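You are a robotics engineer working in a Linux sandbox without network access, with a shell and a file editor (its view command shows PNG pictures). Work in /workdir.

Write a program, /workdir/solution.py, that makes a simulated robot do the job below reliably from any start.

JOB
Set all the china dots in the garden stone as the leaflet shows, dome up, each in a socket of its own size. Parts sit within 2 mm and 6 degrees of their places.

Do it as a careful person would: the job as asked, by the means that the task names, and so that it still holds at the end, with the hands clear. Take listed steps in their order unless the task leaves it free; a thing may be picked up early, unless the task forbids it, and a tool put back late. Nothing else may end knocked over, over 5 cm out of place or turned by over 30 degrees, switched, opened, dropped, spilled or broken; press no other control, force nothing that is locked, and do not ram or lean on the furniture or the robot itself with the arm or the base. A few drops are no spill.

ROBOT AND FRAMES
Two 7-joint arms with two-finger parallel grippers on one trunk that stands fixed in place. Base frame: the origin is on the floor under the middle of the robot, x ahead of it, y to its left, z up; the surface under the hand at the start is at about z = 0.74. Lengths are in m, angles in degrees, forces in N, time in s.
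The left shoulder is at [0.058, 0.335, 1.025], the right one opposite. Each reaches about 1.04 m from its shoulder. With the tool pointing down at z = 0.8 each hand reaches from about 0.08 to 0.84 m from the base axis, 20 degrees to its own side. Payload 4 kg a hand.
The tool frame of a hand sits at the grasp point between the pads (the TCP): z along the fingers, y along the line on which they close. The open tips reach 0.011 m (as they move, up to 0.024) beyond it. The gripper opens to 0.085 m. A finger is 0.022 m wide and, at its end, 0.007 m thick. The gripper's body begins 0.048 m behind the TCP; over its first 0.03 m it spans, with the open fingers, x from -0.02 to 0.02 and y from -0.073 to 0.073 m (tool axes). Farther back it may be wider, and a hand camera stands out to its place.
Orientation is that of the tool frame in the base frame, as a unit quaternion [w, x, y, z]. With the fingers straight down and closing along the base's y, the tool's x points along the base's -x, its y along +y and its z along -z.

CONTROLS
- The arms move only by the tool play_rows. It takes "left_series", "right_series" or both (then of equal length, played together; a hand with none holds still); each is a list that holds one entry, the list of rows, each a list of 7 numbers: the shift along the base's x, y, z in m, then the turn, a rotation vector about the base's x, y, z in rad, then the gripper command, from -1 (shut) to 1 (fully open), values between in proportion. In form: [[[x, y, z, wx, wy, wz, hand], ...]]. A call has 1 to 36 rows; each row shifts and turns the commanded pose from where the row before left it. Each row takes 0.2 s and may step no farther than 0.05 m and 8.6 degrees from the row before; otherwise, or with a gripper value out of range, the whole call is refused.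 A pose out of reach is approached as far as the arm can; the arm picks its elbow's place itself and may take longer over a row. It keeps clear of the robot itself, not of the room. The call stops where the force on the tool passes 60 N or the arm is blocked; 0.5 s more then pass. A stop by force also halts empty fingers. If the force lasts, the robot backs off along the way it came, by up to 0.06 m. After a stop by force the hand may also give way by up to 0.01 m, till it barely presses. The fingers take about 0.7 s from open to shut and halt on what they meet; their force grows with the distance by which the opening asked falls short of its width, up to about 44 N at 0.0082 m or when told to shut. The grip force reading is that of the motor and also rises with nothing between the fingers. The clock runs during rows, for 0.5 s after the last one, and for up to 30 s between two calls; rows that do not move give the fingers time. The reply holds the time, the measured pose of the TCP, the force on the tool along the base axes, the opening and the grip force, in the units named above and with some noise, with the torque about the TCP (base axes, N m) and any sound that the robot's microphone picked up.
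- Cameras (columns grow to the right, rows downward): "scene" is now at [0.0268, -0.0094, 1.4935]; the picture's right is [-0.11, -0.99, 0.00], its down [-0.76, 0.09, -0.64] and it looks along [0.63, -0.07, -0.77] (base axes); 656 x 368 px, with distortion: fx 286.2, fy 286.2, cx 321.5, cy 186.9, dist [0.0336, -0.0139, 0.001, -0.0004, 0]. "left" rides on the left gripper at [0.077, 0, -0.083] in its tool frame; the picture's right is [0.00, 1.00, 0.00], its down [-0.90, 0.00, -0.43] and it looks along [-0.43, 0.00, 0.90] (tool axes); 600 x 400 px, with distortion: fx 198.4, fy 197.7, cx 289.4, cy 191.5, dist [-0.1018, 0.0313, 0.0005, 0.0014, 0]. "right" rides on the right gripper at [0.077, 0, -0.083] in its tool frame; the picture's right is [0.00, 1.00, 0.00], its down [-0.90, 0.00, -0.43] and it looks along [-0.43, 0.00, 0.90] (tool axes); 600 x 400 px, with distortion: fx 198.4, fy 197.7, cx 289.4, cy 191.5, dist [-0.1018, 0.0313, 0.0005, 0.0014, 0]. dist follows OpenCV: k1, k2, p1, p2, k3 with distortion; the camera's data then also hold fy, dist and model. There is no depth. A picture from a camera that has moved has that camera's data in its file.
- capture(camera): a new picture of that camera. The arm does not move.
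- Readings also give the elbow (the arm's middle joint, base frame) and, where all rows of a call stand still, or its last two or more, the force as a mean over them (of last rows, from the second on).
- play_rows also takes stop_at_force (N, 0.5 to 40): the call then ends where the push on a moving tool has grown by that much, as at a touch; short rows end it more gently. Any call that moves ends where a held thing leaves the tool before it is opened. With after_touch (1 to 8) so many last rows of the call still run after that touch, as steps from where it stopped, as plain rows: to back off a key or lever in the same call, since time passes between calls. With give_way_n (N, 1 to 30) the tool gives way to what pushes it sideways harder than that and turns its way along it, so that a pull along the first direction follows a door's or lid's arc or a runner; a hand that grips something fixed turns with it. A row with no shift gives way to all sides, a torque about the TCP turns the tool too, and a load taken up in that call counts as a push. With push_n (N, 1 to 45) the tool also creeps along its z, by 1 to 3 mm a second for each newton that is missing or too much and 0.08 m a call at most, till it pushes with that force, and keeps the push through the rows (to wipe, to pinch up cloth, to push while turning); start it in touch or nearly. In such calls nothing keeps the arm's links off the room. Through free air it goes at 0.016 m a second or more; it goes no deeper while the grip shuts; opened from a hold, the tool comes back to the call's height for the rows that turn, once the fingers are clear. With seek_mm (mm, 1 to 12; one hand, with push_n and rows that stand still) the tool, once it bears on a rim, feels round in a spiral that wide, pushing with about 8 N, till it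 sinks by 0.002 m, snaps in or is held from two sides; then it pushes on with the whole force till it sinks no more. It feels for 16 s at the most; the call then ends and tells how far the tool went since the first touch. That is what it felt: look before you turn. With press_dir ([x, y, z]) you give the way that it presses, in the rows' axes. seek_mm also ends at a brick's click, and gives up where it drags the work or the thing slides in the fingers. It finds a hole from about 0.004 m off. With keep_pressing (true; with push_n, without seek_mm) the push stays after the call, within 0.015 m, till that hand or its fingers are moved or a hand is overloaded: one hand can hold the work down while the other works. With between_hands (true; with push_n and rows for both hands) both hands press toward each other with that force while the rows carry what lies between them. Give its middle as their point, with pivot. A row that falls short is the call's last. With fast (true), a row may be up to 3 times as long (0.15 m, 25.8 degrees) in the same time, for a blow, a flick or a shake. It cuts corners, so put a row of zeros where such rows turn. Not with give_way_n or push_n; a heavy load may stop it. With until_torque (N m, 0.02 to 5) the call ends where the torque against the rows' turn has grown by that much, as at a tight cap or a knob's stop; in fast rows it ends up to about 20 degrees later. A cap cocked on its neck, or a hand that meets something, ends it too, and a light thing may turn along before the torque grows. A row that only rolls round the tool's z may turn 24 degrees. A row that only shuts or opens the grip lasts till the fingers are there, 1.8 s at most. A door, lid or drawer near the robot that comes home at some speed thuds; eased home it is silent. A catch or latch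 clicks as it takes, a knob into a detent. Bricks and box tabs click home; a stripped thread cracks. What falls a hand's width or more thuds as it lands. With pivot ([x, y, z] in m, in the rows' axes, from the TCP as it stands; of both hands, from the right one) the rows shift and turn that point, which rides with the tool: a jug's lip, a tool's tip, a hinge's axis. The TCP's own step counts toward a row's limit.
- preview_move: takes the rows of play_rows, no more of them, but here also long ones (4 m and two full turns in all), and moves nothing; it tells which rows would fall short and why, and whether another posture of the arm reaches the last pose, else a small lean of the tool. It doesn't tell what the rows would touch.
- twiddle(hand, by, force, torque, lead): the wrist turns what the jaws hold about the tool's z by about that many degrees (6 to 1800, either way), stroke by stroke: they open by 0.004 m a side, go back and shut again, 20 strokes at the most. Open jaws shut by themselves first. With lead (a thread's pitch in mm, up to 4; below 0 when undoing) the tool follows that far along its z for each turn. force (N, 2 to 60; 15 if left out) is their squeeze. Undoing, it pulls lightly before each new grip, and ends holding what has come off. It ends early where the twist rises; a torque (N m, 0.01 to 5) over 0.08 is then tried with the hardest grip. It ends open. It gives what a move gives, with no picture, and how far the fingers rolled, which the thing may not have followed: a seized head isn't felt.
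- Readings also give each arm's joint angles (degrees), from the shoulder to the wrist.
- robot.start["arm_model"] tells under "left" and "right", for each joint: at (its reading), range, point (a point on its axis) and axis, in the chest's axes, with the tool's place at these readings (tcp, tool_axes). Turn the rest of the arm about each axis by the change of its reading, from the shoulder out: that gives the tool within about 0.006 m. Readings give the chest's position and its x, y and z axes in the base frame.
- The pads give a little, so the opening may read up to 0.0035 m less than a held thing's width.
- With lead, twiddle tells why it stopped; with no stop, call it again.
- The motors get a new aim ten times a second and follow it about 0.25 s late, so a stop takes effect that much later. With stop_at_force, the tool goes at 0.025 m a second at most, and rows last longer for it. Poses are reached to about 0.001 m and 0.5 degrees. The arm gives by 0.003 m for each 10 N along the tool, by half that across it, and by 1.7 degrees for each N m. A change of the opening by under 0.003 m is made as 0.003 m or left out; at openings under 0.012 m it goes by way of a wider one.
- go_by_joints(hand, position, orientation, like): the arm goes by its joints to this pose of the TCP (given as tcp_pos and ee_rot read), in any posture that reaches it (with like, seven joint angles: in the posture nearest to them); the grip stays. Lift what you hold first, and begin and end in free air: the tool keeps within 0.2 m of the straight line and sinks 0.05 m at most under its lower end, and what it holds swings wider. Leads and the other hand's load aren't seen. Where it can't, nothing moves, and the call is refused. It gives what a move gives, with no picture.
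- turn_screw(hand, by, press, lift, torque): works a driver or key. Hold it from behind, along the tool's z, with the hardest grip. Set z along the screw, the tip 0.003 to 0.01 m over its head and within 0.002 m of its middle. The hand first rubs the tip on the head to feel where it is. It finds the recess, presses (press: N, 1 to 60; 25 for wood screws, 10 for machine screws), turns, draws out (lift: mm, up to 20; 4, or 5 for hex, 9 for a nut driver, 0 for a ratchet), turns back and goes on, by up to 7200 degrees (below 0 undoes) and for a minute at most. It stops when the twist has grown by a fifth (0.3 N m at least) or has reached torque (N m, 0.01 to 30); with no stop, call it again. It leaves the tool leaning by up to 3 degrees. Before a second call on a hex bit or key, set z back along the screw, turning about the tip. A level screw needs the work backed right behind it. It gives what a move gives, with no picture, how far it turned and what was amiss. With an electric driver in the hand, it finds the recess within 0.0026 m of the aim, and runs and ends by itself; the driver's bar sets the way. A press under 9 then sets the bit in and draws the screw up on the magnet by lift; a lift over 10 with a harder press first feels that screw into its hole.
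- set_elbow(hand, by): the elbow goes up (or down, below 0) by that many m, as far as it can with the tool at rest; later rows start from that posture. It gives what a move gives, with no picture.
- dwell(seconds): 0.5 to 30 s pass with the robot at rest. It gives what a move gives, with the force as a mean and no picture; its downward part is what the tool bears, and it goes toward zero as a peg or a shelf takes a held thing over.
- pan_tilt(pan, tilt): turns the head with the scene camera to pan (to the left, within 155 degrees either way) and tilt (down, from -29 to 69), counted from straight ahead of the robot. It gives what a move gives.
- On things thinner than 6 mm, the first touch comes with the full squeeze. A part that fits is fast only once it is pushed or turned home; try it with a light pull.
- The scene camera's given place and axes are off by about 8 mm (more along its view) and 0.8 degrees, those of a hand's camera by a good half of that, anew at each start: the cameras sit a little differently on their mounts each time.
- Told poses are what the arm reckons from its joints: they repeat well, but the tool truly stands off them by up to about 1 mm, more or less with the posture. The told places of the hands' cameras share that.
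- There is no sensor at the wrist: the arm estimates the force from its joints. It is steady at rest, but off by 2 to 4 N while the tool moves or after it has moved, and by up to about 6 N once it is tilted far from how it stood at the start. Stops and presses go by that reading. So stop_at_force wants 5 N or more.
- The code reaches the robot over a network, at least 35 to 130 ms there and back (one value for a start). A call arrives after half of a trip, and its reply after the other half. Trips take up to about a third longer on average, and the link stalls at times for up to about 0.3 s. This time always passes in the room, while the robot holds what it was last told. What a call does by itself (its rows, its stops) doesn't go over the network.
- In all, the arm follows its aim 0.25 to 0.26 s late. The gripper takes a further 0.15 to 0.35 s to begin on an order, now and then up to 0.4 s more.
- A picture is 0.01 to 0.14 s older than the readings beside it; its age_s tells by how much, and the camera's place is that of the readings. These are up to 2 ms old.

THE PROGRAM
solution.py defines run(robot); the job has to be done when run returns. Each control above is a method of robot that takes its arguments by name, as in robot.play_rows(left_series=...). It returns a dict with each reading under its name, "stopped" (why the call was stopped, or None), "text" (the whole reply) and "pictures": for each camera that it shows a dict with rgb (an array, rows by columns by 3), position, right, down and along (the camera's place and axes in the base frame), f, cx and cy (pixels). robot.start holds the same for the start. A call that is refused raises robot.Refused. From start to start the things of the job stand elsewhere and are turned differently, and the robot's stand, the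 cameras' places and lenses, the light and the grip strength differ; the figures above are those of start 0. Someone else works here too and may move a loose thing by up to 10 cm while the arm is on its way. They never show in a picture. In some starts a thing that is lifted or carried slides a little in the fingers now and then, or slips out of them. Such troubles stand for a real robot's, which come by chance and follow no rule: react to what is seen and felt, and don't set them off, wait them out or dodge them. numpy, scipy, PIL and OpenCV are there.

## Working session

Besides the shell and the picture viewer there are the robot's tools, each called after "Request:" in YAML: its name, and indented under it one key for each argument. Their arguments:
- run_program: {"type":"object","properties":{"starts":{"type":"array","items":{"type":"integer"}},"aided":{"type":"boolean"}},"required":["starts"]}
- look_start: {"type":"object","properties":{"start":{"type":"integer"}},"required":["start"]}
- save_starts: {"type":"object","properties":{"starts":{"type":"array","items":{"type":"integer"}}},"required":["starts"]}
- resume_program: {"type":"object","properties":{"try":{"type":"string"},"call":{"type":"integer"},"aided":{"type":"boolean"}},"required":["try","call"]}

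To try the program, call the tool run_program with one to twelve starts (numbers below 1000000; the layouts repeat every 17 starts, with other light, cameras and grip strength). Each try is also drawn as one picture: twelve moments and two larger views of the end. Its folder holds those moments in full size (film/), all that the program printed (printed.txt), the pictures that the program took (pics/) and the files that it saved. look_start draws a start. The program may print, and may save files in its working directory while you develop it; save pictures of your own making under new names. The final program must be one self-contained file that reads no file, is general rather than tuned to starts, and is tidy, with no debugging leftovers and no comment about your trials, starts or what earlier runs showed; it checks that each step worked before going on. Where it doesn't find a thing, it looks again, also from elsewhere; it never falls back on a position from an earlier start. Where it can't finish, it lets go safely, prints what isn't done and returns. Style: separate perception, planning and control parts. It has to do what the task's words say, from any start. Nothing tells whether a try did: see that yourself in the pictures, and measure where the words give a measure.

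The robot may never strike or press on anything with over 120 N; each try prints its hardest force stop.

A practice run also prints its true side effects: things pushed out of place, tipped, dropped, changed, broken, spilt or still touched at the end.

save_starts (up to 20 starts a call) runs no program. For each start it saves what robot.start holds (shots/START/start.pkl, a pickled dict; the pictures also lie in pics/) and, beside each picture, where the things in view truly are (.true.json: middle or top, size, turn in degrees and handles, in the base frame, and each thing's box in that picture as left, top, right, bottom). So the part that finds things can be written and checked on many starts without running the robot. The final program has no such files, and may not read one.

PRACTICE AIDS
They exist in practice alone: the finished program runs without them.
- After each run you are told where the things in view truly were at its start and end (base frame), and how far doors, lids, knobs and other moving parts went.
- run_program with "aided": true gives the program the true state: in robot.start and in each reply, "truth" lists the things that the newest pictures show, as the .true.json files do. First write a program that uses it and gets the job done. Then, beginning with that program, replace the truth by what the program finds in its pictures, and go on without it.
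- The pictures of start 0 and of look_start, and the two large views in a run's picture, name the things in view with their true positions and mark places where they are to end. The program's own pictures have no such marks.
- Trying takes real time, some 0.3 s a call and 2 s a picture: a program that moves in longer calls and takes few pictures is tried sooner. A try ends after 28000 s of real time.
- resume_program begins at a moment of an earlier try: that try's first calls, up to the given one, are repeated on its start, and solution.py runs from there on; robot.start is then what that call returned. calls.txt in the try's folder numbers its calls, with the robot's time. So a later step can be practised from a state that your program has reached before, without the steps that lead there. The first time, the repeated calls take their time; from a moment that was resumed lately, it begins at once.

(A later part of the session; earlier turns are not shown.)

```bash
cd /workdir && cat src/d_plan.py src/e_arm.py
```

```text
# ======================================================================================
# Planning
# ======================================================================================

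TIP_CLEARANCE = 2.0 * MM                # between the finger tips and what lies under them
LEAST_GAP, EASY_GAP = 1.0 * MM, 5.0 * MM
PICK_PLAY, RELEASE_PLAY = 4.5 * MM, 2.5 * MM    # of each finger round a dot
LEAN_RANGE = (-60.0, 40.0)
AWKWARD = 20.0                          # the cost of a posture that is a last resort
UPRIGHT = 8.0                           # a dot that is tilted less counts as standing


# ---- what a pose asks of the arm, and how near it comes to things --------------------

def strain(bench, hand, pose):
    """A cost for the arm's posture at a pose.

    It is infinite beyond the arm's reach or the wrist's travel, and near the wall or the parked arm.
    """
    side, pointing = OUTWARD[hand], pose.axes[:, 2]
    wrist = pose.position - TCP_TO_WRIST * pointing
    to_wrist = wrist - SHOULDERS[hand]
    span, way = np.linalg.norm(to_wrist), azimuth(to_wrist)
    turn = side * (pose.yaw - way)
    if not (0.3 < span < 0.724 and -75.0 < side * way < 60.0 and -20.0 < turn < 300.0):
        return np.inf
    other_hand = PARKED[hand].position * [1, -1, 1]
    if min(level_distance(point, other_hand) for point in (wrist, (wrist + pose.position) / 2)) < 0.17:
        return np.inf
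    line = to_wrist / span
    along = (span ** 2 + UPPER_ARM ** 2 - FOREARM ** 2) / (2 * span)
    aside = side * heading(way + 90.0)
    swivel = 16.0 - 0.15 * turn - 40.0 * pointing @ aside
    upward, outward, _ = heading(swivel) * np.sqrt(UPPER_ARM ** 2 - along ** 2)
    elbow = along * line + upward * unit(UP - line * line[2]) + outward * aside
    forearm = to_wrist - elbow
    roll = turn + wrapped(side * azimuth(forearm @ pose.axes * [-1, -1, 0]) - turn)
    from_wall = bench.frame.to_local(SHOULDERS[hand] + elbow)[1] - SIDE_WALL_Y - 0.001 * abs(pose.lean)
    bend = angle_between(forearm, pointing)
    if not (25.0 < bend < 108.0 and 16.0 < roll < 320.0 and from_wall > 0.11):
        return np.inf
    flips_wrist = abs(roll - turn) > 65.0 or bend < -0.6 * pose.lean
    return (0.004 * abs(roll - 40.0) + 0.03 * abs(pose.lean) + span + 15 * max(span - 0.69, 0.0)
            + 20 * max(0.15 - from_wall, 0.0) + 0.0005 * abs(pose.lean) * max(55.0 - bend, 0.0) + AWKWARD * flips_wrist)


def prism_gap(beside, above):
    """The distance from a prism, given those from its sides and from its end; below 0 inside."""
    return np.hypot(np.maximum(beside, 0.0), np.maximum(above, 0.0)) + np.minimum(np.maximum(beside, above), 0.0)


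def box_gap(local, box):
    x, y = local[..., 0], local[..., 1]
    return prism_gap(np.maximum(box[0] - x, x - box[1]), np.maximum(box[2] - y, y - box[3]))


def stone_gap(local):
    return (np.linalg.norm(local[..., :2] / STONE_HALF, axis=-1) - 1.0) * STONE_HALF[0]


def dot_clearance(dots, points):
    """How near points come to any of these dots."""
    least = np.inf
    for dot in dots:
        near = points[np.abs(points - dot.middle).max(axis=1) < 0.03] - dot.middle
        if len(near):
            along = near @ dot.axis
            beside = np.linalg.norm(near - np.outer(along, dot.axis), axis=1) - dot.radius
            least = min(least, prism_gap(beside, np.maximum(-along, along - DOME_RISE * dot.radius) - SHANK / 2).min())
    return least


def clearance(bench, points, but=None):
    """How near points come to anything but one dot. Heights are well known, so they count triple."""
    local, height = bench.frame.to_local(points), points[:, 2] - bench.stone.origin[2]
    gaps = [3 * (height + TABLE_BELOW_STONE),
            prism_gap(box_gap(local, BOARD), 3 * (height + BOARD_BELOW_STONE)),
            prism_gap(stone_gap(bench.stone.to_local(points)), 3 * height),
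            prism_gap(box_gap(local - np.outer(height + TABLE_BELOW_STONE, [LEAFLET_SLOPE, 0, 0]), LEAFLET),
                      height - LEAFLET_HEIGHT),
            np.minimum(local[:, 1] - SIDE_WALL_Y, TABLE[1] - local[:, 0]) - 0.035]
    dots = [dot for dot in bench.dots() if dot is not but]
    return min(dot_clearance(dots, points[height < 0.06]), *(gap.min() for gap in gaps))


def best_pose(bench, hand, offers, points, but=None):
    """Of (extra cost, pose) offers, the best one that is in reach and clear: (cost, pose or None)."""
    best = (np.inf, None)
    for cost, pose in sorted(((extra + strain(bench, hand, pose), pose) for extra, pose in offers), key=lambda o: o[0]):
        if cost >= best[0]:
            break
        gap = clearance(bench, pose.to_base(points), but)
        cost += 0.5 * max(EASY_GAP - gap, 0.0) / MM
        if gap > LEAST_GAP and cost < best[0]:
            best = (cost, pose)
    return best


def nearer_hand(place):
    return "left" if place[1] > 0 else "right"


def yaws_round(hand, place, pitch):
    return azimuth(place - SHOULDERS[hand]) + OUTWARD[hand] * np.arange(0.0, 320.0, pitch)


# ---- ways through the air, and places to look from -----------------------------------

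def travel_height(bench):
    """The TCP's height at which the fingers and a held dot pass over all dots."""
    tops = [dot.middle[2] + 14 * MM for dot in bench.loose]
    return max(tops + [bench.stone.origin[2] + 15 * MM]) + 43 * MM


def raised(bench, pose):
    return pose.at_height(max(pose.position[2], travel_height(bench)))


def route(bench, hand, start, goal):
    """Poses that lead from start to above goal: straight if that is safe, else by the open middle."""
    start, goal = raised(bench, start), raised(bench, goal)
    points = hand_points(0.02, 0.02)
    count = int(max(np.linalg.norm(goal.position - start.position) / 0.04, abs(goal.yaw - start.yaw) / 15)) + 2
    between = [start.towards(goal, k / count) for k in range(1, count)]
    if all(strain(bench, hand, pose) < AWKWARD and clearance(bench, pose.to_base(points)) > LEAST_GAP for pose in between):
        return [start, goal]

    def in_the_open(pose):
        local = bench.frame.to_local(pose.position)
        away = bench.frame.to_base(np.clip(local, [-1, SIDE_WALL_Y + 0.2, -1], [LEAFLET[0] - 0.15, 1, 1])) - SHOULDERS[hand]
        away[:2] *= np.clip(np.hypot(*away[:2]), 0.38, 0.64) / np.hypot(*away[:2])
        return Pose(SHOULDERS[hand] + away, pose.yaw)

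    return [start, in_the_open(start), in_the_open(goal), goal]


def camera_pose(bench, hand, place, turn=20.0, lean=0.0):
    """A pose with the camera at a place, or as near to it on the robot's side as can be; else None."""
    way = azimuth(place - SHOULDERS[hand])
    offers = [(100 * abs(back), raised(bench, Pose.bringing(CAMERA_IN_TOOL, place - back * heading(way),
                                                            way + OUTWARD[hand] * turn, lean)))
              for back in np.arange(-0.1, 0.2, 0.01)]
    return best_pose(bench, hand, offers, hand_points(0.02, 0.02))[1]


def look_pose(bench, hand, target, unlike=None, height=0.16):
    """A pose that sees a target as steeply as can be, and from elsewhere than the pose unlike; else None."""
    offers = []
    for lean, yaw, back in product((0, 15, -15, 30, -30), yaws_round(hand, target, 15), (0.0, 0.04, 0.08, 0.12)):
        pose = raised(bench, Pose.bringing(CAMERA_IN_TOOL, target + height * UP - back * heading(yaw), yaw, lean))
        ray = target - pose.to_base(CAMERA_IN_TOOL)
        alike = 0.0 if unlike is None else 24.0 - angle_between(ray, target - unlike.to_base(CAMERA_IN_TOOL))
        if -10.0 < angle_between(ray, -UP) - lean < 30.0:
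            offers.append((20 * back + 0.2 * max(alike, 0.0), pose))
    return best_pose(bench, hand, offers, hand_points(0.02, 0.02))[1]


# ---- holds and transfers -------------------------------------------------------------

@dataclass
class Transfer:
    """One hand takes a dot at one pose and lets go of it at another."""
    hand: str
    pick: Pose
    put: Pose
    width: float                        # between the pads
    result: Dot
    socket: int | None
    cost: float


def holds(size, lean, floors):
    """A few good ways to hold a dot by its shank, as (cost, the dot's middle in the tool's frame).

    lean is the tool's lean when the dot is upright. floors are pairs of a tilt of the dot (towards
    the camera's side) and the height over its foot that the fingers have to keep at that tilt.
    """
    ahead, up = (axis.ravel() * MM for axis in np.meshgrid(np.arange(-14, 14.1, 0.5), np.arange(-6, 26, 0.5)))
    allowed = np.ones(len(up), bool)
    for tilt, floor in floors:
        (cos, sin, _), corner = heading(tilt), FINGER_HALF_WIDTH * abs(heading(lean + tilt)[1])
        allowed &= up * cos + ahead * sin - corner > floor - 0.1 * MM
    tips = np.column_stack([ahead, 0 * ahead, up])[allowed]
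    axes = Pose(np.zeros(3), 0.0, lean).axes
    shank = (np.outer(np.arange(1.25, 19, 0.5) * MM, UP) - tips[:, None]) @ axes
    gripped = (np.abs(shank[..., 0]) < FINGER_HALF_WIDTH - 2.5 * MM) & (shank[..., 2] < -0.5 * MM)
    length = 0.5 * MM * gripped.sum(axis=1)
    middles = (SHANK / 2 * UP - tips) @ axes + tip_reach(2 * RADII[size]) * UP
    off_centre = np.abs(np.sum(shank[..., 0] * gripped, axis=1)) / np.maximum(gripped.sum(axis=1), 1)
    costs = (0.3 * np.maximum(0.012 - length, 0.0) + 0.04 * off_centre + 0.02 * middles[:, 2]) / MM
    found = []
    for index in np.argsort(costs):
        if length[index] < 4.5 * MM or len(found) == 4:
            break
        if all(np.linalg.norm(middles[index] - other) > 2.9 * MM for _, other in found):
            found.append((float(costs[index]), middles[index]))
    return found


@dataclass
class Goal:
    """Where a dot is to go, how far it is to be tilted there, and which way."""
    place: np.ndarray                   # on the surface, or in the socket's mouth
    socket: int | None = None
    tilt: float = 0.0
    dome: float = 0.0

    def dot(self, like):
        cos, sin, _ = heading(self.tilt)
        axis = cos * UP + sin * heading(self.dome)
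        ground = self.place[2] - (0.0 if self.socket is None else SOCKET_DEPTH)
        return replace(like, middle=np.array([*self.place[:2], resting_height(ground, axis, like.radius)]), axis=axis)


def attitudes(hand, dot):
    """The ways to set the closing line across a dot, as (its tilt towards the camera's side, yaws)."""
    yaws = yaws_round(hand, dot.middle, 5.0)
    if not UPRIGHT < dot.tilt < 180.0 - UPRIGHT:
        return [(180.0 * (dot.tilt > 90.0), yaws)]
    dome = azimuth(dot.axis)
    return [(sign * dot.tilt, dome + 90.0 * (1 + sign) + np.array([-720.0, -360.0, 0.0, 360.0])) for sign in (1, -1)]


def distrust(hand, dot, yaw, lean):
    """A cost for picks like those that have come to nothing."""
    return sum(2.0 * np.exp(-((yaw - pose.yaw) / 40.0) ** 2 - ((lean - pose.lean) / 15.0) ** 2)
               for used, pose in dot.failed if used == hand)


def transfers(bench, hand, dot, goals, leans):
    """Transfers by the shank from a dot's place to like goals, the tool leaning by one of leans at the pick."""
    width, found = 2 * dot.radius, []
    results = [goal.dot(dot) for goal in goals]
    pick_floor = float(bench.height(dot.middle)) + TIP_CLEARANCE - dot.foot[2]
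    if dot.tilt < UPRIGHT:
        pick_floor = max(pick_floor, SOCKET_DEPTH + TIP_CLEARANCE)
    for lean, (tilt, pick_yaws), way in product(leans, attitudes(hand, dot), range(2)):
        ends = [(goal, result, *attitudes(hand, result)[way]) for goal, result in zip(goals, results)
                if way < len(attitudes(hand, result))]
        if not ends or (found and abs(lean) > abs(found[0].pick.lean) + 20.0 - 10.0 * (dot.tilt < UPRIGHT)):
            continue
        put_tilt, put_floor = ends[0][2], goals[0].place[2] + TIP_CLEARANCE - results[0].foot[2]
        put_lean = wrapped(lean - tilt + put_tilt)
        if not LEAN_RANGE[0] <= put_lean <= LEAN_RANGE[1]:
            continue
        for hold_cost, middle in holds(dot.size, lean - tilt, [(tilt, pick_floor), (put_tilt, put_floor)]):
            offers = [(distrust(hand, dot, yaw, lean), Pose.bringing(middle, dot.middle, yaw, lean)) for yaw in pick_yaws]
            pick_cost, pick = best_pose(bench, hand, offers, hand_points(width, PICK_PLAY), dot)
            for goal, result, _, put_yaws in ends if pick else []:
                offers = [(0.002 * abs(yaw - pick.yaw), Pose.bringing(middle, result.middle, yaw, put_lean))
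                          for yaw in put_yaws]
                put_cost, put = best_pose(bench, hand, offers, hand_points(width, RELEASE_PLAY), dot)
                if put:
                    far_side = goal.socket is not None and (goal.place - bench.stone.origin)[1] * OUTWARD[hand] < 0
                    cost = hold_cost + pick_cost + put_cost + 1.0 * far_side
                    found.append(Transfer(hand, pick, put, width, result, goal.socket, cost))
    return found


def free_spots(bench, near, but, count=3):
    """Places on the wood with room round them, those nearest to a point first."""
    spots = level_grid(bench.frame.origin, 0.42, 0.02).reshape(-1, 3)
    local = bench.frame.to_local(spots)
    good = (in_box(local, TABLE, -0.12) & (local[:, 0] < 0.05) & (np.abs(box_gap(local, BOARD)) > 0.035)
            & (stone_gap(bench.stone.to_local(spots)) > 0.05))
    for dot in bench.loose:
        if dot is not but:
            good &= np.linalg.norm((spots - dot.middle)[:, :2], axis=1) > 0.065
    chosen = []
    for spot in sorted(spots[good], key=lambda spot: level_distance(spot, near)):
        if len(chosen) < count and all(level_distance(spot, other) > 0.05 for other in chosen):
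            chosen.append(np.array([*spot[:2], bench.height(spot)]))
    return chosen


def places_aside(bench, hand, pose, held):
    """Transfers that put a held dot down nearby, tilted as it is now."""
    dot, found = held.moved(pose.axes, pose.position), []
    for spot in free_spots(bench, dot.middle, None, 12):
        middle = np.array([*spot[:2], resting_height(spot[2], dot.axis, dot.radius)])
        offers = [(0.01 * abs(yaw - pose.yaw), Pose.bringing(held.middle, middle, yaw, pose.lean))
                  for yaw in yaws_round(hand, spot, 10.0)]
        cost, put = best_pose(bench, hand, offers, hand_points(2 * dot.radius, RELEASE_PLAY))
        if put and len(found) < 3:
            found.append(Transfer(hand, pose, put, 2 * dot.radius, held.moved(put.axes, put.position), None, cost))
    return found


def plucks(bench, hand, dot):
    """Transfers that take a tilted dot at any yaw, leave it to the fingers to square it, and put it down nearby."""
    picks = []
    for yaw in yaws_round(hand, dot.middle, 10.0):
        closing = heading(yaw + 90.0)
        width = round(2 * np.abs((dot_surface(dot) - dot.middle) @ closing).max(), 3)
        skew = abs(heading(2 * angle_between(closing, dot.axis))[1])
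        offers = [(3.0 * skew + 0.15 * abs(ahead) - 0.2 * depth + distrust(hand, dot, yaw, lean),
                   Pose.bringing(np.array([ahead * MM, 0.0, tip_reach(width) - depth * MM]), dot.middle, yaw, lean))
                  for lean, ahead, depth in product((0, 15, -15, -30), (0, 4, -4, 7, -7), (2.5, 4.5, 7.0))]
        picks.append((*best_pose(bench, hand, offers, hand_points(width, PICK_PLAY), dot), width))
    cost, pick, width = min(picks, key=lambda entry: entry[0])
    aside = places_aside(bench, hand, pick, dot.moved(pick.axes.T, -pick.axes.T @ pick.position)) if pick else []
    return [replace(transfer, width=width, cost=cost + transfer.cost) for transfer in aside]


def nearest_neighbour(bench, dot):
    """The loose dot that is most in the way of another, or None."""
    near = [other for other in bench.loose if other is not dot and level_distance(other.middle, dot.middle) < 0.08]
    return min(near, key=lambda other: level_distance(other.middle, dot.middle), default=None)


SMALL_LEANS = (0, 5, -5, 10, -10, 15, -15, 20, -20, 25, -25, 30, -30)
WIDE_LEANS = (0, 15, -15, 30, -30)
TURNING_LEANS = (35, -55)               # from these the tool can turn a dot by a quarter
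HAND_OVER = np.array([0.45, 0.0, 0.0])


def ways_on(bench, dot, hand, may_set):
    """Sets of (goals, leans) that bring a dot nearer to its socket, the most direct kind first."""
    def spots(ahead, inward, count):
        return free_spots(bench, SHOULDERS[hand] + [ahead, -inward * OUTWARD[hand], 0.0], dot, count)

    def handy(tilt):
        goals = (Goal(spot, None, tilt, azimuth(SHOULDERS[hand] - spot) + turn * OUTWARD[hand])
                 for spot in spots(0.48, 0.1, 8) for turn in (100.0, 130.0, 235.0))
        return list(islice((goal for goal in goals if can_turn_on(bench, dot, hand, goal)), 6))

    if dot.tilt < UPRIGHT:
        yield [Goal(bench.stone.socket(socket), socket) for socket in bench.free_sockets(dot.size) if may_set], SMALL_LEANS
        yield [Goal(spot) for spot in free_spots(bench, HAND_OVER, dot) if level_distance(spot, dot.middle) > 0.04], SMALL_LEANS
    elif dot.tilt < 100.0:
        yield [Goal(spot) for spot in spots(0.42, 0.13, 4)], TURNING_LEANS if dot.tilt > 70.0 else WIDE_LEANS
        yield handy(90.0), WIDE_LEANS
    else:
        yield handy(90.0), TURNING_LEANS
        yield handy(dot.tilt), WIDE_LEANS


def can_turn_on(bench, dot, hand, goal):
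    """Whether a hand could easily turn a dot more upright from a goal."""
    there = goal.dot(dot)
    after = replace(bench, loose=[there if other is dot else other for other in bench.loose])
    return any(onward.cost < AWKWARD for onward in transfers(after, hand, there, *next(ways_on(after, there, hand, False))))


def options(bench, dot, hands, may_set):
    """The transfers that are worth a try, the best first; of two hands the first is preferred."""
    def kinds(hand):
        for goals, leans in ways_on(bench, dot, hand, may_set):
            yield transfers(bench, hand, dot, goals, leans)
        yield plucks(bench, hand, dot) if dot.tilt > UPRIGHT else []

    awkward = []
    for of_hands in zip(*map(kinds, hands)):
        best = [sorted(found, key=lambda transfer: transfer.cost)[:4] for found in of_hands if found]
        for found in sorted(best, key=lambda found: found[0].cost + 0.5 * (found[0].hand != hands[0])):
            yield from (transfer for transfer in found if transfer.cost < AWKWARD)
            awkward += [transfer for transfer in found if transfer.cost >= AWKWARD]
    yield from awkward
# ======================================================================================
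# Control
# ======================================================================================

class Arm:
    """One arm with its gripper and camera. It keeps track of the pose that the arm aims at."""

    ROW_TURN = 8.0
    MAX_ROWS = 36

    def __init__(self, robot, hand):
        self.robot, self.hand = robot, hand
        self.reading = robot.start
        self.mount = np.zeros(6)
        self.stone = None               # the stone's pose as this arm reckons it
        self.asked_opening = FULL_OPENING
        self.held = None                # the dot in the fingers, in the tool's frame
        self.strayed = False            # whether a move has failed since it was parked
        self.aim_position, self.aim_axes = self.position, self.axes
        self.pose = self._measured_pose(0.0)

    @property
    def position(self):
        return np.array(self.reading[self.hand + "_tcp_pos"], float)

    @property
    def axes(self):
        w, x, y, z = self.reading[self.hand + "_ee_rot"]
        return Rotation.from_quat([x, y, z, w]).as_matrix()

    @property
    def opening(self):
        return self.reading[self.hand + "_opening"]

    def look(self):
        """A picture, its camera placed by the tool's reading so that both share one frame."""
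        picture = self.robot.capture(camera=self.hand)["pictures"][self.hand]
        view = View({**picture, "position": self.position + self.axes @ CAMERA_IN_TOOL}, self.mount)
        return view.without([self.position + solid @ self.axes.T for solid in gripper_solids(round(self.opening, 3))])

    def held_dot(self):
        """The dot in the fingers, in the base frame."""
        return self.held.moved(self.axes, self.position)

    def _measured_pose(self, near_yaw):
        axes = self.axes
        yaw = near_yaw + (azimuth(axes[:, 1]) - 90.0 - near_yaw + 180.0) % 360.0 - 180.0
        return Pose(self.position, yaw, float(np.degrees(np.arctan2(axes[:, 2] @ heading(yaw), -axes[2, 2]))))

    def _steps(self, path, row_length, row_turn):
        steps, last = [], self.pose
        for pose in path:
            turn = np.hypot(pose.yaw - last.yaw, pose.lean - last.lean)
            count = int(np.ceil(max(np.linalg.norm(pose.position - last.position) / row_length, turn / row_turn, 1)))
            steps += [last.towards(pose, (k + 1) / count) for k in range(count)]
            last = pose
        return steps

    def _rows(self, steps):
        rows, position, axes = [], self.aim_position, self.aim_axes
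        grip = 2 * self.asked_opening / FULL_OPENING - 1
        for step in steps:
            turn = Rotation.from_matrix(step.axes @ axes.T).as_rotvec()
            rows.append([float(value) for value in (*(step.position - position), *turn, grip)])
            position, axes = step.position, step.axes
        return rows

    def _play(self, rows, **options):
        self.reading = self.robot.play_rows(**{self.hand + "_series": [rows]}, **options)

    def _rest_where_it_is(self, near_yaw):
        self.aim_position, self.aim_axes = self.position, self.axes
        self.pose = self._measured_pose(near_yaw)

    def can_follow(self, path):
        """Whether the arm can take this path from where it is; nothing moves."""
        reply = self.robot.preview_move(**{self.hand + "_series": [self._rows(self._steps(path, 0.5, 45.0))]})
        return "short" not in reply["text"]

    def move(self, *path, row_length=0.04):
        """Go through the poses in turn; returns whether the last one was reached."""
        steps = self._steps(path, row_length, self.ROW_TURN)
        steps.append(steps[-1])
        for first in range(0, len(steps), self.MAX_ROWS):
            part = steps[first:first + self.MAX_ROWS]
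            self._play(self._rows(part))
            miss = self.position - part[-1].position
            twist = Rotation.from_matrix(self.axes @ part[-1].axes.T).as_rotvec()
            if self.reading["stopped"] or np.linalg.norm(miss) > 4 * MM or np.degrees(np.linalg.norm(twist)) > 2.5:
                nearest = min(part, key=lambda step: np.linalg.norm(step.axes - self.axes))
                self._rest_where_it_is(nearest.yaw)
                self.strayed = True
                return False
            self.pose = part[-1]
            self.aim_position = self.pose.position + 0.25 * miss
            self.aim_axes = Rotation.from_rotvec(0.25 * twist).as_matrix() @ self.pose.axes
        return True

    def feel(self, pose, force):
        """Go slowly and straight to a pose; returns whether a touch of this force ended the move."""
        start = self.pose
        steps = self._steps([pose], max(3 * MM, np.linalg.norm(pose.position - start.position) / 30), self.ROW_TURN)
        self._play(self._rows(steps), stop_at_force=force)
        line = pose.position - start.position
        touched = bool(self.reading["stopped"])
        part = (self.position - start.position) @ line / (line @ line) if touched else 1.0
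        self.pose = start.towards(pose, part)
        self.aim_position, self.aim_axes = self.pose.position, steps[-1].axes
        return touched

    def set_opening(self, opening):
        """Drive the fingers to an opening (0 grips) and wait for them."""
        self.asked_opening = opening
        self._play([[0.0] * 6 + [2 * opening / FULL_OPENING - 1]])

    def seek(self, force, radius):
        """From a touch on a socket's rim, feel round for the socket and press down into it."""
        self._play([[0.0] * 6 + [-1.0]] * 2, push_n=force, seek_mm=radius / MM, press_dir=[0.0, 0.0, -1.0])
        self._rest_where_it_is(self.pose.yaw)

    def park(self):
        """Go to the arm's own side and take the usual posture there; returns whether that could be done."""
        pose = PARKED[self.hand]
        x, y, z, w = Rotation.from_matrix(pose.axes).as_quat()
        try:
            self.reading = self.robot.go_by_joints(hand=self.hand, position=pose.position.tolist(),
                                                   orientation=[w, x, y, z], like=PARKED_JOINTS)
        except self.robot.Refused:
            return False
        self._rest_where_it_is(pose.yaw)
        self.strayed = bool(self.reading["stopped"])
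        return not self.strayed
```

```bash
cd /workdir && cat src/b_stone.py; cat dev/hooks.py; cat dev/x_slip.py; cat dev/endview.py; cat dev/rl.py; ls . dev; ls tries 2>/dev/null | tail -30
```

```text
# ======================================================================================
# Perception
# ======================================================================================

class View:
    """A picture with its camera. mount is the camera's offset (mm, mrad) from its told place."""

    def __init__(self, picture, mount=None):
        self.picture = picture
        self.rgb = np.asarray(picture["rgb"], np.float32)
        self.focal = np.array([picture["f"], picture.get("fy", picture["f"])])
        self.centre = np.array([picture["cx"], picture["cy"]])
        self.dist = np.asarray(picture.get("dist", np.zeros(5)), float)
        self.grey = self.rgb.mean(axis=2)
        self.room = np.pad(np.ones(np.subtract(self.grey.shape, 2), np.float32), 1)
        self.room = self._room_beside([])
        self.set_mount(np.zeros(6) if mount is None else mount)

    def set_mount(self, mount):
        told = np.column_stack([self.picture[name] for name in ("right", "down", "along")])
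        self.origin = np.asarray(self.picture["position"]) + told @ mount[:3] * MM
        self.axes = told @ Rotation.from_rotvec(mount[3:] * 1e-3).as_matrix()

    def project(self, points):
        local = (points - self.origin) @ self.axes
        depth = np.maximum(local[..., 2], 0.3 * np.hypot(local[..., 0], local[..., 1]) + 1e-6)
        x, y = local[..., 0] / depth, local[..., 1] / depth
        k1, k2, p1, p2, k3 = self.dist
        r2 = x * x + y * y
        radial = 1 + r2 * (k1 + r2 * (k2 + r2 * k3))
        bent = np.stack([x * radial + 2 * p1 * x * y + p2 * (r2 + 2 * x * x),
                         y * radial + 2 * p2 * x * y + p1 * (r2 + 2 * y * y)], axis=-1)
        return bent * self.focal + self.centre

    def rays(self, pixels):
        flat = ((np.reshape(pixels, (-1, 1, 2)) - self.centre) / self.focal).astype(float)
        until = (cv2.TERM_CRITERIA_COUNT, 20, 0.0)
        plain = cv2.undistortPointsIter(flat, np.eye(3), self.dist, None, None, until)[:, 0]
        rays = unit(np.column_stack([plain, np.ones(len(plain))])) @ self.axes.T
        return rays.reshape(*np.shape(pixels)[:-1], 3)

    def on_level(self, pixels, z):
        """Where the pixels' rays meet the level plane at height z."""
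        rays = self.rays(pixels)
        return self.origin + rays * (z - self.origin[2]) / np.minimum(rays[..., 2:], -0.02)

    def _room_beside(self, solids):
        """Each pixel's distance from the picture's edge, from what is hidden and from these solids."""
        free = (self.room > 0).astype(np.uint8)
        for points in solids:
            corners = cv2.convexHull(np.clip(self.project(points), -2000, 2000).astype(np.float32))
            cv2.fillConvexPoly(free, np.round(corners).astype(np.int32), 0)
        return cv2.distanceTransform(free, cv2.DIST_L2, 3)

    def without(self, solids):
        """This view with convex solids, given by their points, blanked out."""
        view = copy(self)
        view.room = self._room_beside(solids)
        return view

    def shows(self, pixels, margin=3.0):
        """Whether pixels lie in the picture and clear of what is blanked out."""
        rows, columns = self.grey.shape
        u, v = np.moveaxis(np.clip(np.round(pixels), 0, [columns - 1, rows - 1]).astype(int), -1, 0)
        return self.room[v, u] > margin

    def slant(self, points):
        """The tangent of the angle from the vertical that points are seen under."""
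        rays = points - self.origin
        return np.linalg.norm(rays[..., :2], axis=-1) / np.maximum(-rays[..., 2], MM)


def sample(image, pixels):
    """Interpolated values of an image at pixel places; pixels has the shape (rows, columns, 2)."""
    return cv2.remap(image, pixels.astype(np.float32), None, cv2.INTER_CUBIC, borderMode=cv2.BORDER_REPLICATE)


STEP = 0.25                             # pixels between the samples of a profile across an edge


def profiles_across(image, pixels, normals, reach):
    """The image's fall over one pixel along each normal, at offsets up to reach: (offsets, falls)."""
    offsets = np.arange(-reach - 0.5, reach + 0.5 + STEP / 2, STEP)
    values = sample(image, pixels[:, None] + offsets[:, None] * normals[:, None])
    return offsets[2:-2], values[:, :-4] - values[:, 4:]


def peaks(offsets, response):
    """Place and height of each row's highest peak; the height is 0 where it lies at an end."""
    best = response.argmax(axis=1)
    inner = np.clip(best, 1, len(offsets) - 2)
    before, top, after = (response[np.arange(len(best)), inner + k] for k in (-1, 0, 1))
    fine = np.clip(0.5 * (before - after) / np.minimum(before - 2 * top + after, -1e-9), -1, 1)
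    return offsets[inner] + STEP * fine, np.where(best == inner, np.maximum(top, 0.0), 0.0)


def robust_step(misses, start, spread, tolerance, weights=1.0, home=0.0):
    """One Gauss-Newton step on misses(x), soft against outliers, with a prior of home +- spread."""
    first = misses(start)
    slopes = np.column_stack([(misses(start + 0.01 * e) - first) / 0.01 for e in np.eye(len(start))])
    prior = 1.0 / np.asarray(spread, float) ** 2
    step = np.zeros(len(start))
    for _ in range(5):
        w = weights / (1 + ((first + slopes @ step) / tolerance) ** 2)
        step = -np.linalg.solve(slopes.T @ (slopes * w[:, None]) + np.diag(prior),
                                slopes.T @ (w * first) + prior * (start - home))
    return start + step


# ---- the stone -----------------------------------------------------------------------

def stone_pattern(local):
    """+1 on the painted discs, -1 on the bare stone, 0 off it and round the sockets."""
    bare = on_stone(local, -6 * MM) & ~in_discs(local, SOCKETS, RADII[SOCKETS[:, 2].astype(int)] + 4 * MM)
    return np.where(in_discs(local, PAINTED_DISCS, PAINTED_DISCS[:, 2]), 1.0, -1.0 * bare)


def level_grid(middle, half, pitch):
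    steps = np.arange(-round(half / pitch), round(half / pitch) + 1) * pitch
    return middle + np.stack(np.broadcast_arrays(steps[:, None], steps[None, :], 0.0), axis=-1)


def match_stone(view, middle, distance, yaws, pitch):
    """The best match of the painted pattern within a distance of middle: (StonePose, likeness)."""
    grid = level_grid(middle, STONE_HALF[1] + distance, pitch)
    pixels = view.project(grid)
    seen = view.shows(pixels).astype(np.float32)
    light = np.log(np.maximum(sample(view.grey, pixels), 8.0)) * seen
    patch = level_grid(np.zeros(3), STONE_HALF[1], pitch)
    best = (None, -1.0)
    for yaw in yaws:
        pattern = stone_pattern(patch @ about_z(yaw)).astype(np.float32)
        area = np.abs(pattern)
        count, sum_p, sum_l, sum_ll, sum_lp = (
            cv2.matchTemplate(image, template, cv2.TM_CCORR).astype(float) for image, template in
            ((seen, area), (seen, pattern), (light, area), (light * light, area), (light, pattern)))
        n = np.maximum(count, 1.0)
        spread = np.maximum(n - sum_p ** 2 / n, 1.0) * np.maximum(sum_ll - sum_l ** 2 / n, 0.05 * n)
        likeness = (sum_lp - sum_l * sum_p / n) / np.sqrt(spread) * (count > 0.3 * area.sum())
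        i, j = np.unravel_index(likeness.argmax(), likeness.shape)
        if likeness[i, j] > best[1]:
            best = (StonePose(grid[i + len(patch) // 2, j + len(patch) // 2], float(yaw)), float(likeness[i, j]))
    return best


def spot_stone(view):
    """The stone's rough pose from an overview picture, or None."""
    middle = np.array([0.6, 0.0, NOMINAL_TABLE_Z + TABLE_BELOW_STONE])
    rough, _ = match_stone(view, middle, 0.35, np.arange(-90, 90, 6), 4 * MM)
    stone, likeness = match_stone(view, rough.origin, 0.012, rough.yaw + np.arange(-4, 5), 2 * MM)
    return stone if likeness > 0.65 else None


def disc_rims():
    """Points round the painted discs and their outward directions, in the stone's frame."""
    outward = [np.array([heading(a) for a in np.linspace(0, 360, int(np.sqrt(r / MM) * 8), endpoint=False)])
               for r in PAINTED_DISCS[:, 2]]
    points = [np.array([x, y, PAINT_RISE]) + r * out for (x, y, r), out in zip(PAINTED_DISCS, outward)]
    return np.vstack(points), np.vstack(outward)


RIM_POINTS, RIM_OUTWARD = disc_rims()


@dataclass
class Trace:
    """Edges of the painted discs as found in one view."""
    view: View
    points: np.ndarray
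    pixels: np.ndarray
    normals: np.ndarray

    def misses(self, points_in_base):
        return np.sum((self.view.project(points_in_base) - self.pixels) * self.normals, axis=1)


def trace_discs(view, place, reach):
    """Search the discs' edges within reach pixels of where place(points) puts them."""
    pixels = view.project(place(RIM_POINTS))
    along = unit(view.project(place(RIM_POINTS + MM * np.cross(UP, RIM_OUTWARD))) - pixels + 1e-9)
    normals = np.column_stack([-along[:, 1], along[:, 0]])
    outward = view.project(place(RIM_POINTS + MM * RIM_OUTWARD)) - pixels
    normals *= np.sign(np.sum(normals * outward, axis=1))[:, None]
    offset, strength = peaks(*profiles_across(view.grey, pixels, normals, reach))
    pixels = pixels + offset[:, None] * normals
    beyond = sample(view.grey, (pixels + 2.0 * normals)[:, None])[:, 0]
    good = view.shows(pixels) & (strength > 10.0) & (strength > 0.2 * beyond)
    return Trace(view, RIM_POINTS[good], pixels[good], normals[good])


def fit_stone(view, guess, leeway):
    """Fit the stone to one view: (StonePose, Trace), or None where it isn't seen well.

    leeway is how far (mm) the view's height may be off; it lets the stone tip a little too.
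    """
    def placed(x):
        turn = Rotation.from_rotvec(x[3:6] * 1e-3).as_matrix()
        return lambda points: (guess.to_base(points) - guess.origin) @ turn.T + guess.origin + x[:3] * MM

    x = np.zeros(7)
    for reach in (6.0, 4.0, 2.5, 1.5):
        trace = trace_discs(view, placed(x), reach)
        if len(trace.points) < 45:
            return None
        x = robust_step(lambda y: trace.misses(placed(y)(trace.points)) + y[6], x,
                        [20, 20, leeway, leeway, leeway, 100, 0.5], 0.15 * reach + 0.1)
    if np.sum(np.abs(trace.misses(placed(x)(trace.points)) + x[6]) < 0.4) < max(45, 0.6 * len(trace.points)):
        return None
    return StonePose(guess.origin + x[:3] * MM, guess.yaw + np.degrees(x[5] * 1e-3)), trace


def find_stone(view, guess, distance, leeway):
    """Like fit_stone, for a guess that may be off by some distance."""
    turns = np.arange(-1, 1.1, 0.25) * max(4.0, 100 * distance)
    rough, likeness = match_stone(view, guess.origin, distance, guess.yaw + turns, 1.5 * MM)
    return fit_stone(view, rough, leeway) if likeness > 0.5 else None


def calibrate(traces, guess):
    """A hand camera's mount and the stone's pose, from views with the tool turned and leant."""
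    def stone_at(x):
        return StonePose(guess.origin + x[6:9] * MM, guess.yaw + np.degrees(x[9] * 1e-3))

    def misses(x):
        parts = []
        for trace, arm_error in zip(traces, x[11:].reshape(-1, 3)):
            trace.view.set_mount(x[:6])
            parts.append(trace.misses(stone_at(x).to_base(trace.points) + arm_error * MM) + x[10])
        return np.concatenate(parts)

    spread = np.concatenate([[5, 5, 5, 10, 10, 10, 50, 50, 1.5, 200, 0.5], np.full(3 * len(traces), 0.3)])
    x = np.zeros(len(spread))
    for tolerance in (10.0, 2.0, 0.5, 0.3):
        x = robust_step(misses, x, spread, tolerance)
    return x[:6], stone_at(x), float(np.median(np.abs(misses(x))))



# ---- development hooks ----
import pickle as _pk, time as _time, copy as _copy, traceback as _tb
_T={}; _LOG=[]; _N=[0]; _JOB=[None]
def _r(x,k=1): return np.round(np.asarray(x,float)*1e3,k).tolist()
_out=open('trace.txt','w')
def _p(*a): print(f'[{_N[0]}]',*a,file=_out,flush=True)
class _Robot:
    def __init__(s,r): s._r=r; s.start=r.start; s.Refused=r.Refused
    def __getattr__(s,n):
        f=getattr(s._r,n)
        def g(**k):
            _N[0]+=1
            t=_time.time(); o=f(**k); _T[n]=_T.get(n,0)+_time.time()-t
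            if n=='preview_move':
                if 'short' in o['text']: _p('  preview:',o['text'][:300].replace('\n',' | '))
            elif o.get('stopped') and 'seek_mm' not in k and not ('stop_at_force' in k and 'as much as' in str(o['stopped'])): _p('  STOPPED',n,o['stopped'])
            if 'seek_mm' in k: _p('  seek:',o['stopped'])
            if n!='capture' and n!='preview_move' and 'sound' in o['text']: _p('  SOUND',[l for l in o['text'].split('\n') if 'sound' in l])
            return o
        return g
def _wrap(owner,name,after=None,before=None):
    f=owner[name] if isinstance(owner,dict) else getattr(owner,name)
    def g(*a,**k):
        if before: before(*a,**k)
        o=f(*a,**k)
        if after: after(o,*a,**k)
        return o
    if isinstance(owner,dict): owner[name]=g
    else: setattr(owner,name,g)
def _d(d): return dict(middle=d.middle.copy(),axis=d.axis.copy(),size=d.size)
def _look(v,arm):
    import sys
    b=_JOB[0].bench; v.n=_N[0]
    _LOG.append(dict(n=_N[0],hand=arm.hand,tag=sys._getframe(2).f_code.co_name+'/'+sys._getframe(3).f_code.co_name,cam={k:x for k,x in v.picture.items() if k!='rgb'},mount=arm.mount.copy(),tcp=arm.position,axes=arm.axes,opening=arm.opening,
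      pose=(arm.pose.position,arm.pose.yaw,arm.pose.lean),stone=(b.stone.origin,b.stone.yaw),frame=(b.frame.origin,b.frame.yaw),loose=[_d(d) for d in b.loose],filled=set(b.filled),held=arm.held and _d(arm.held)))
_wrap(Arm,'look',_look)
_G=globals()
def _ds(d): return f's{d.size} {_r(d.middle)} tilt {d.tilt:.0f} az {azimuth(d.axis):.0f}'
def _ps(p): return f'{_r(p.position,0)} yaw {p.yaw:.0f} lean {p.lean:.0f}'
_wrap(_G,'calibrate',lambda o,t,g:_p('cal',len(t),np.round(o[0],1),_r(o[1].origin),round(o[1].yaw,2),round(o[2],2)))
_wrap(Job,'survey',lambda o,j,*a:_p('survey',len(j.bench.loose),'surplus',[j.bench.surplus(s) for s in range(5)],*['\n      '+_ds(d) for d in j.bench.loose] if j.arm.hand=='right' or _N[0]>60 else []))
_wrap(Job,'measure',lambda o,j,d,*a:_p('  measured',_ds(d),round(d.doubt,2),'surplus',[j.bench.surplus(s) for s in range(5)]))
_wrap(Job,'search',lambda o,j,s:_p('search done',o),lambda j,s:_p('SEARCH',s))
_wrap(_G,'sight_dots_on_stone',lambda o,v,b:o and _p('  ON STONE',[(_r(b.stone.to_local(s.place),0),_r(s.radius)) for s in o]))
_wrap(Arm,'park',lambda o,a:o or _p('  PARK FAILED',a.hand))
_wrap(Job,'advance',before=lambda j,d,*a:_p('== advance',_ds(d),'clock',(j.arm or j.arms['left']).reading['clock']))
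_wrap(Job,'plan',lambda t,j,*a:_p('  plan',t and f'{t.hand} pick {_ps(t.pick)} put {_ps(t.put)} socket {t.socket} cost {t.cost:.1f}'))
def _fit(f,b,s,v):
    import sys
    if sys._getframe(2).f_code.co_name!='update_dots': _p('  fit',_ds(f.dot),round(f.likeness,2),round(f.radius*1e3,1),[k for k in ('STANDING','LYING','ON_ITS_DOME','COCKED') if _G[k] is f.rest][0])
_wrap(_G,'fit_dot',_fit)
_wrap(_G,'fit_stone',lambda o,v,g,l:l<1 and _p('  stone',o and (_r(o[0].origin-g.origin),round(o[0].yaw-g.yaw,2),len(o[1].points))))
_wrap(_G,'foot_offset',lambda o,*a:_p('  foot',o and _r(o)))
_wrap(_G,'sits_in_socket',lambda o,*a:o or _p('  NOT SEATED',a[-1]))
def _felt(o,a,*k):
    j=_JOB[0]; s=''
    if a.held:
        f=a.held_dot().foot; c=min((j.bench.stone.socket(i) for i in range(18)),key=lambda c:level_distance(c,f))
        s=f'foot-socket (ahead,side,up) {_r((f-c)@about_z(a.pose.yaw))}' if level_distance(c,f)<.01 else f'foot {_r(f)}'
    _p('  felt',o,s,'F',a.reading[a.hand+'_contact_force'],'open',_r(a.opening))
_wrap(Arm,'feel',_felt); _wrap(Arm,'seek',_felt)
_wrap(Arm,'set_opening',lambda o,a,w:w or _p('  grip',_r(a.opening),a.reading[a.hand+'_gripper_force'],'J',a.reading[a.hand+'_joint angles'],'elbow',_r(a.reading[a.hand+'_elbow'],0)))
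_wrap(Arm,'move',lambda o,a,*p,**k:o or _p('  MOVE FAILED',a.hand,_ps(p[-1]),'at',_ps(a.pose),a.reading[a.hand+'_joint angles']))
_MOVES=[]
def _mv(o,a,*p,**k):
    b=_JOB[0].bench
    _MOVES.append((_N[0],a.hand,a.pose.position,a.pose.yaw,a.pose.lean,a.reading[a.hand+'_joint angles'],a.reading[a.hand+'_elbow'],b and b.frame.to_local(np.array(a.reading[a.hand+'_elbow']))[1]-SIDE_WALL_Y))
_wrap(Arm,'move',_mv)
_si=Setback.__init__
def _sb(s,*a): _p('  SETBACK',*a); _si(s,*a)
Setback.__init__=_sb
_wrap(Job,'__init__',lambda o,j,r:_JOB.__setitem__(0,j))
_run=run
def run(robot):
    t=_time.process_time()
    try: _run(_Robot(robot))
    except Exception: _p(_tb.format_exc()); raise
    finally:
        _p('cpu',round(_time.process_time()-t),{k:round(v) for k,v in _T.items()}); _pk.dump(_LOG,open('log.pkl','wb')); _pk.dump(_MOVES,open('moves.pkl','wb')); _p('least wall gap',min((round(m[-1],3),m[0]) for m in _MOVES if m[-1] is not None),'clock',max(a.reading['clock'] for a in _JOB[0].arms.values()))

_RNG=[None]; _DROPS=[0]
_play0=Arm._play
def _play(arm,rows,**o):
    if _RNG[0] is None: _RNG[0]=np.random.default_rng(int(abs(arm.position[1])*1e7))
    r=_RNG[0]
    if arm.held and not o and len(rows)>2 and arm.asked_opening==0 and _DROPS[0]<6 and r.random()<(.2 if len(rows)>6 else .04):
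        _DROPS[0]+=1; k=min(int(len(rows)*r.random()**.6),len(rows)-1)
        rows=[list(x) for x in rows[:k+2]]
        for x in rows[k:]: x[6]=2*(arm.opening+.012)/FULL_OPENING-1
        _play0(arm,rows); _play0(arm,[[0.]*6+[-1.]]); arm.reading=dict(arm.reading,stopped='the held thing left the tool')
        _p('DROP',_DROPS[0],'size',arm.held.size,_r(_JOB[0].bench.stone.to_local(arm.held_dot().foot),0))
    else: _play0(arm,rows,**o)
Arm._play=_play
import sys; sys.path.insert(0,'/workdir/dev')
from rl import *
ims=[]
for d in sorted(glob.glob(f'/workdir/runs/{sys.argv[1]}_*'),key=lambda d:int(d.split('start')[1])):
    R=Run(os.path.basename(d)); ls=[l for l in R.L if 'check_all' in l['tag']][-2:]
    for l in sorted(ls,key=lambda l:l['hand']):
        v=R.view(l['n']); b=R.bench(l['n']); s=OUTWARD[l['hand']]
        g=np.stack(np.broadcast_arrays(np.linspace(.06,-.06,300)[:,None],s*.097+np.linspace(.056,-.056,280)[None,:],.012),-1)
        im=sample(v.rgb,v.project(b.stone.to_base(g))); im=(np.clip(im/np.percentile(im,99.5),0,1)**1.3*255).astype(np.uint8)
        cv2.putText(im,d.split('start')[1],(2,14),0,.5,(255,255,0),1); ims.append(im)
sheet(ims,int(sys.argv[2]) if len(sys.argv)>2 else 6)
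import sys,pickle,glob,os; sys.path.insert(0,'/workdir/dev')
from lib import *
class Run:
    def __init__(s,name):
        s.dir=glob.glob(f'/workdir/runs/{name}*')[0]; s.L=pickle.load(open(s.dir+'/log.pkl','rb'))
        fs=[f for f in sorted(glob.glob(s.dir+'/pics/*.png'),key=lambda f:int(os.path.basename(f).split('_')[0])) if 'scene' not in f and not os.path.basename(f).startswith('000')]
        assert len(fs)==len(s.L),(len(fs),len(s.L))
        for l,f in zip(s.L,fs): l['file']=f
        s.by={l['n']:l for l in s.L}
    def view(s,n,mount=None):
        l=s.by[n]; v=View(dict(l['cam'],rgb=cv2.imread(l['file'])[...,::-1]),l['mount'] if mount is None else mount)
        v=v.without([l['tcp']+so@l['axes'].T for so in gripper_solids(round(l['opening'],3))]); v.n=n; return v
    def bench(s,n):
        l=s.by[n]; return Bench(StonePose(*l['frame']),StonePose(*l['stone']),[Dot(**d) for d in l['loose']],set(l['filled']))
    def held(s,n):
        l=s.by[n]; return Dot(**l['held']).moved(l['axes'],l['tcp'])
def draw(v,dots,at=None,half=28,sc=5,gain=1.15,text=None):
    c=np.round(v.project(dots[0].middle if at is None else at)).astype(int); im=cv2.getRectSubPix(v.rgb,(2*half+1,2*half+1),tuple(map(float,c)))
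    im=cv2.resize((np.clip(im*gain/255,0,1)**.8*255).astype(np.uint8),None,fx=sc,fy=sc,interpolation=cv2.INTER_CUBIC)
    for dot,col in zip(dots,[(255,0,0),(0,160,255),(0,255,0)]*30):
        p,_=silhouette(v,dot_surface(dot))
        for u in (v.project(p)-c+half+.5)*sc-.5: cv2.circle(im,tuple(np.round(u).astype(int).tolist()),1 if sc>3 else 0,col,-1)
    cv2.putText(im,text or str(v.n),(2,12),0,.4,(0,0,255),1)
    return im
def sheet(ims,cols,f='/tmp/a.png'):
    ims=ims+[ims[0]*0]*(-len(ims)%cols); cv2.imwrite(f,np.vstack([np.hstack(ims[i:i+cols]) for i in range(0,len(ims),cols)])[...,::-1])

def fits(R):
    "(call, kind, Dot) of the measured / fit lines of a run"
    import re
    out=[]
    for l in open(R.dir+'/trace.txt'):
        m=re.match(r'\[(\d+)\]\s+(measured|fit) s(\d) \[(.*?)\] tilt (\d+) az (-?\d+)',l)
        if m:
            t,a=np.radians(float(m[5])),float(m[6]); out.append((int(m[1]),m[2],Dot(np.array(eval(m[4]))*MM,heading(a)*np.sin(t)+UP*np.cos(t),int(m[3]))))
    return out
def crop(v,c,half=24,sc=4,text='',dots=(),chroma=False):
    p=np.round(v.project(c)).astype(int)
    if chroma:
        b=cv2.getRectSubPix(blueness(v),(2*half+1,2*half+1),tuple(map(float,p))); lo,hi=np.percentile(b,[3,99]); im=np.dstack([np.clip((b-lo)/(hi-lo),0,1)]*3)
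    else:
        im=cv2.getRectSubPix(v.rgb,(2*half+1,2*half+1),tuple(map(float,p))); im=np.clip(im/im.max(),0,1)**1.6
    im=cv2.resize((im*255).astype(np.uint8),None,fx=sc,fy=sc,interpolation=cv2.INTER_CUBIC)
    for dot,col in zip(dots,[(255,0,0),(0,160,255),(0,255,0)]*30):
        q,_=silhouette(v,dot_surface(dot))
        for u in (v.project(q)-p+half+.5)*sc-.5: cv2.circle(im,tuple(np.round(u).astype(int).tolist()),0,col,-1)
    cv2.putText(im,text,(2,11),0,.38,(0,0,255),1)
    return im

def labels(R):
    import re
    out=[]
    for l in open(R.dir+'/trace.txt'):
        m=re.match(r'\[\d+\] LABEL (\S+)( \d+)? (\d+) (\d+) s(\d) \[(.*?)\] tilt (\d+) az (-?\d+)',l)
        if m:
            t,a=np.radians(float(m[7])),float(m[8]); ns=[n for n in R.by if int(m[3])<n<=int(m[4])]
            out.append((m[1],ns,Dot(np.array(eval(m[6]))*MM,heading(a)*np.sin(t)+UP*np.cos(t),int(m[5]))))
    return out
.:
__pycache__
build.sh
dev
env.sh
pics
runs
shots
solution.py
src
src_v0
src_v1
src_v2
src_v3
start0
tt.py

dev:
S.pkl
ba.pkl
ba.py
ba2.py
base.py
cases.pkl
data.py
ds.py
e1.py
e2.py
e3.py
endview.py
fk.py
hooks.py
lay.py
lib.py
lib_v0.py
mkcases.py
mont.py
photo.py
rec.py
rl.py
stats.py
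t_all.py
t_drop.py
t_fit.py
t_ghost.py
t_photo.py
t_plan.py
t_post.py
t_rand.py
t_sight.py
t_sock.py
t_survey.py
tune.py
tune2.py
x_flip.py
x_flip2.py
x_park.py
x_slip.py
```

```bash
cd /workdir && ls runs | tail -30; grep -c "don't agree" runs/01[1-4]*/trace.txt; grep -h SETBACK runs/01[2-4]*/trace.txt | sed 's/^\[[0-9]*\]//' | sort | uniq -c
```

```text
010_start25
010_start26
010_start28
011_start19
011_start20
011_start24
011_start27
011_start30
011_start33
012_start36
012_start37
012_start41
012_start44
012_start47
013_start53
013_start54
013_start58
013_start61
013_start63
013_start64
013_start65
013_start66
013_start67
013_start68
014_start68
014_start70
014_start71
014_start75
014_start78
014_start81
runs/011_start19/trace.txt:0
runs/011_start20/trace.txt:0
runs/011_start24/trace.txt:0
runs/011_start27/trace.txt:0
runs/011_start30/trace.txt:0
runs/011_start33/trace.txt:0
runs/012_start36/trace.txt:0
runs/012_start37/trace.txt:0
runs/012_start41/trace.txt:0
runs/012_start44/trace.txt:0
runs/012_start47/trace.txt:0
runs/013_start53/trace.txt:0
runs/013_start54/trace.txt:0
runs/013_start58/trace.txt:0
runs/013_start61/trace.txt:0
runs/013_start63/trace.txt:0
runs/013_start64/trace.txt:0
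runs/013_start65/trace.txt:0
runs/013_start66/trace.txt:0
runs/013_start67/trace.txt:0
runs/013_start68/trace.txt:0
runs/014_start68/trace.txt:1
runs/014_start70/trace.txt:0
runs/014_start71/trace.txt:0
runs/014_start75/trace.txt:0
runs/014_start78/trace.txt:2
runs/014_start81/trace.txt:0
     13    SETBACK a dot is no longer where it was
      1    SETBACK a dot is of another size than it seemed
      3    SETBACK a dot isn't seen well
      5    SETBACK a dot slid in the fingers
     28    SETBACK a dot slipped out of the fingers
      1    SETBACK a dot that was to be taken sits in its socket already
      7    SETBACK no way
     19    SETBACK no way to take a dot was found
      6    SETBACK the fingers didn't close on the dot as they should
      9    SETBACK the hand didn't get where it was to go
      3    SETBACK the looks at a dot don't agree
      1    SETBACK there is no pose for the hand
```

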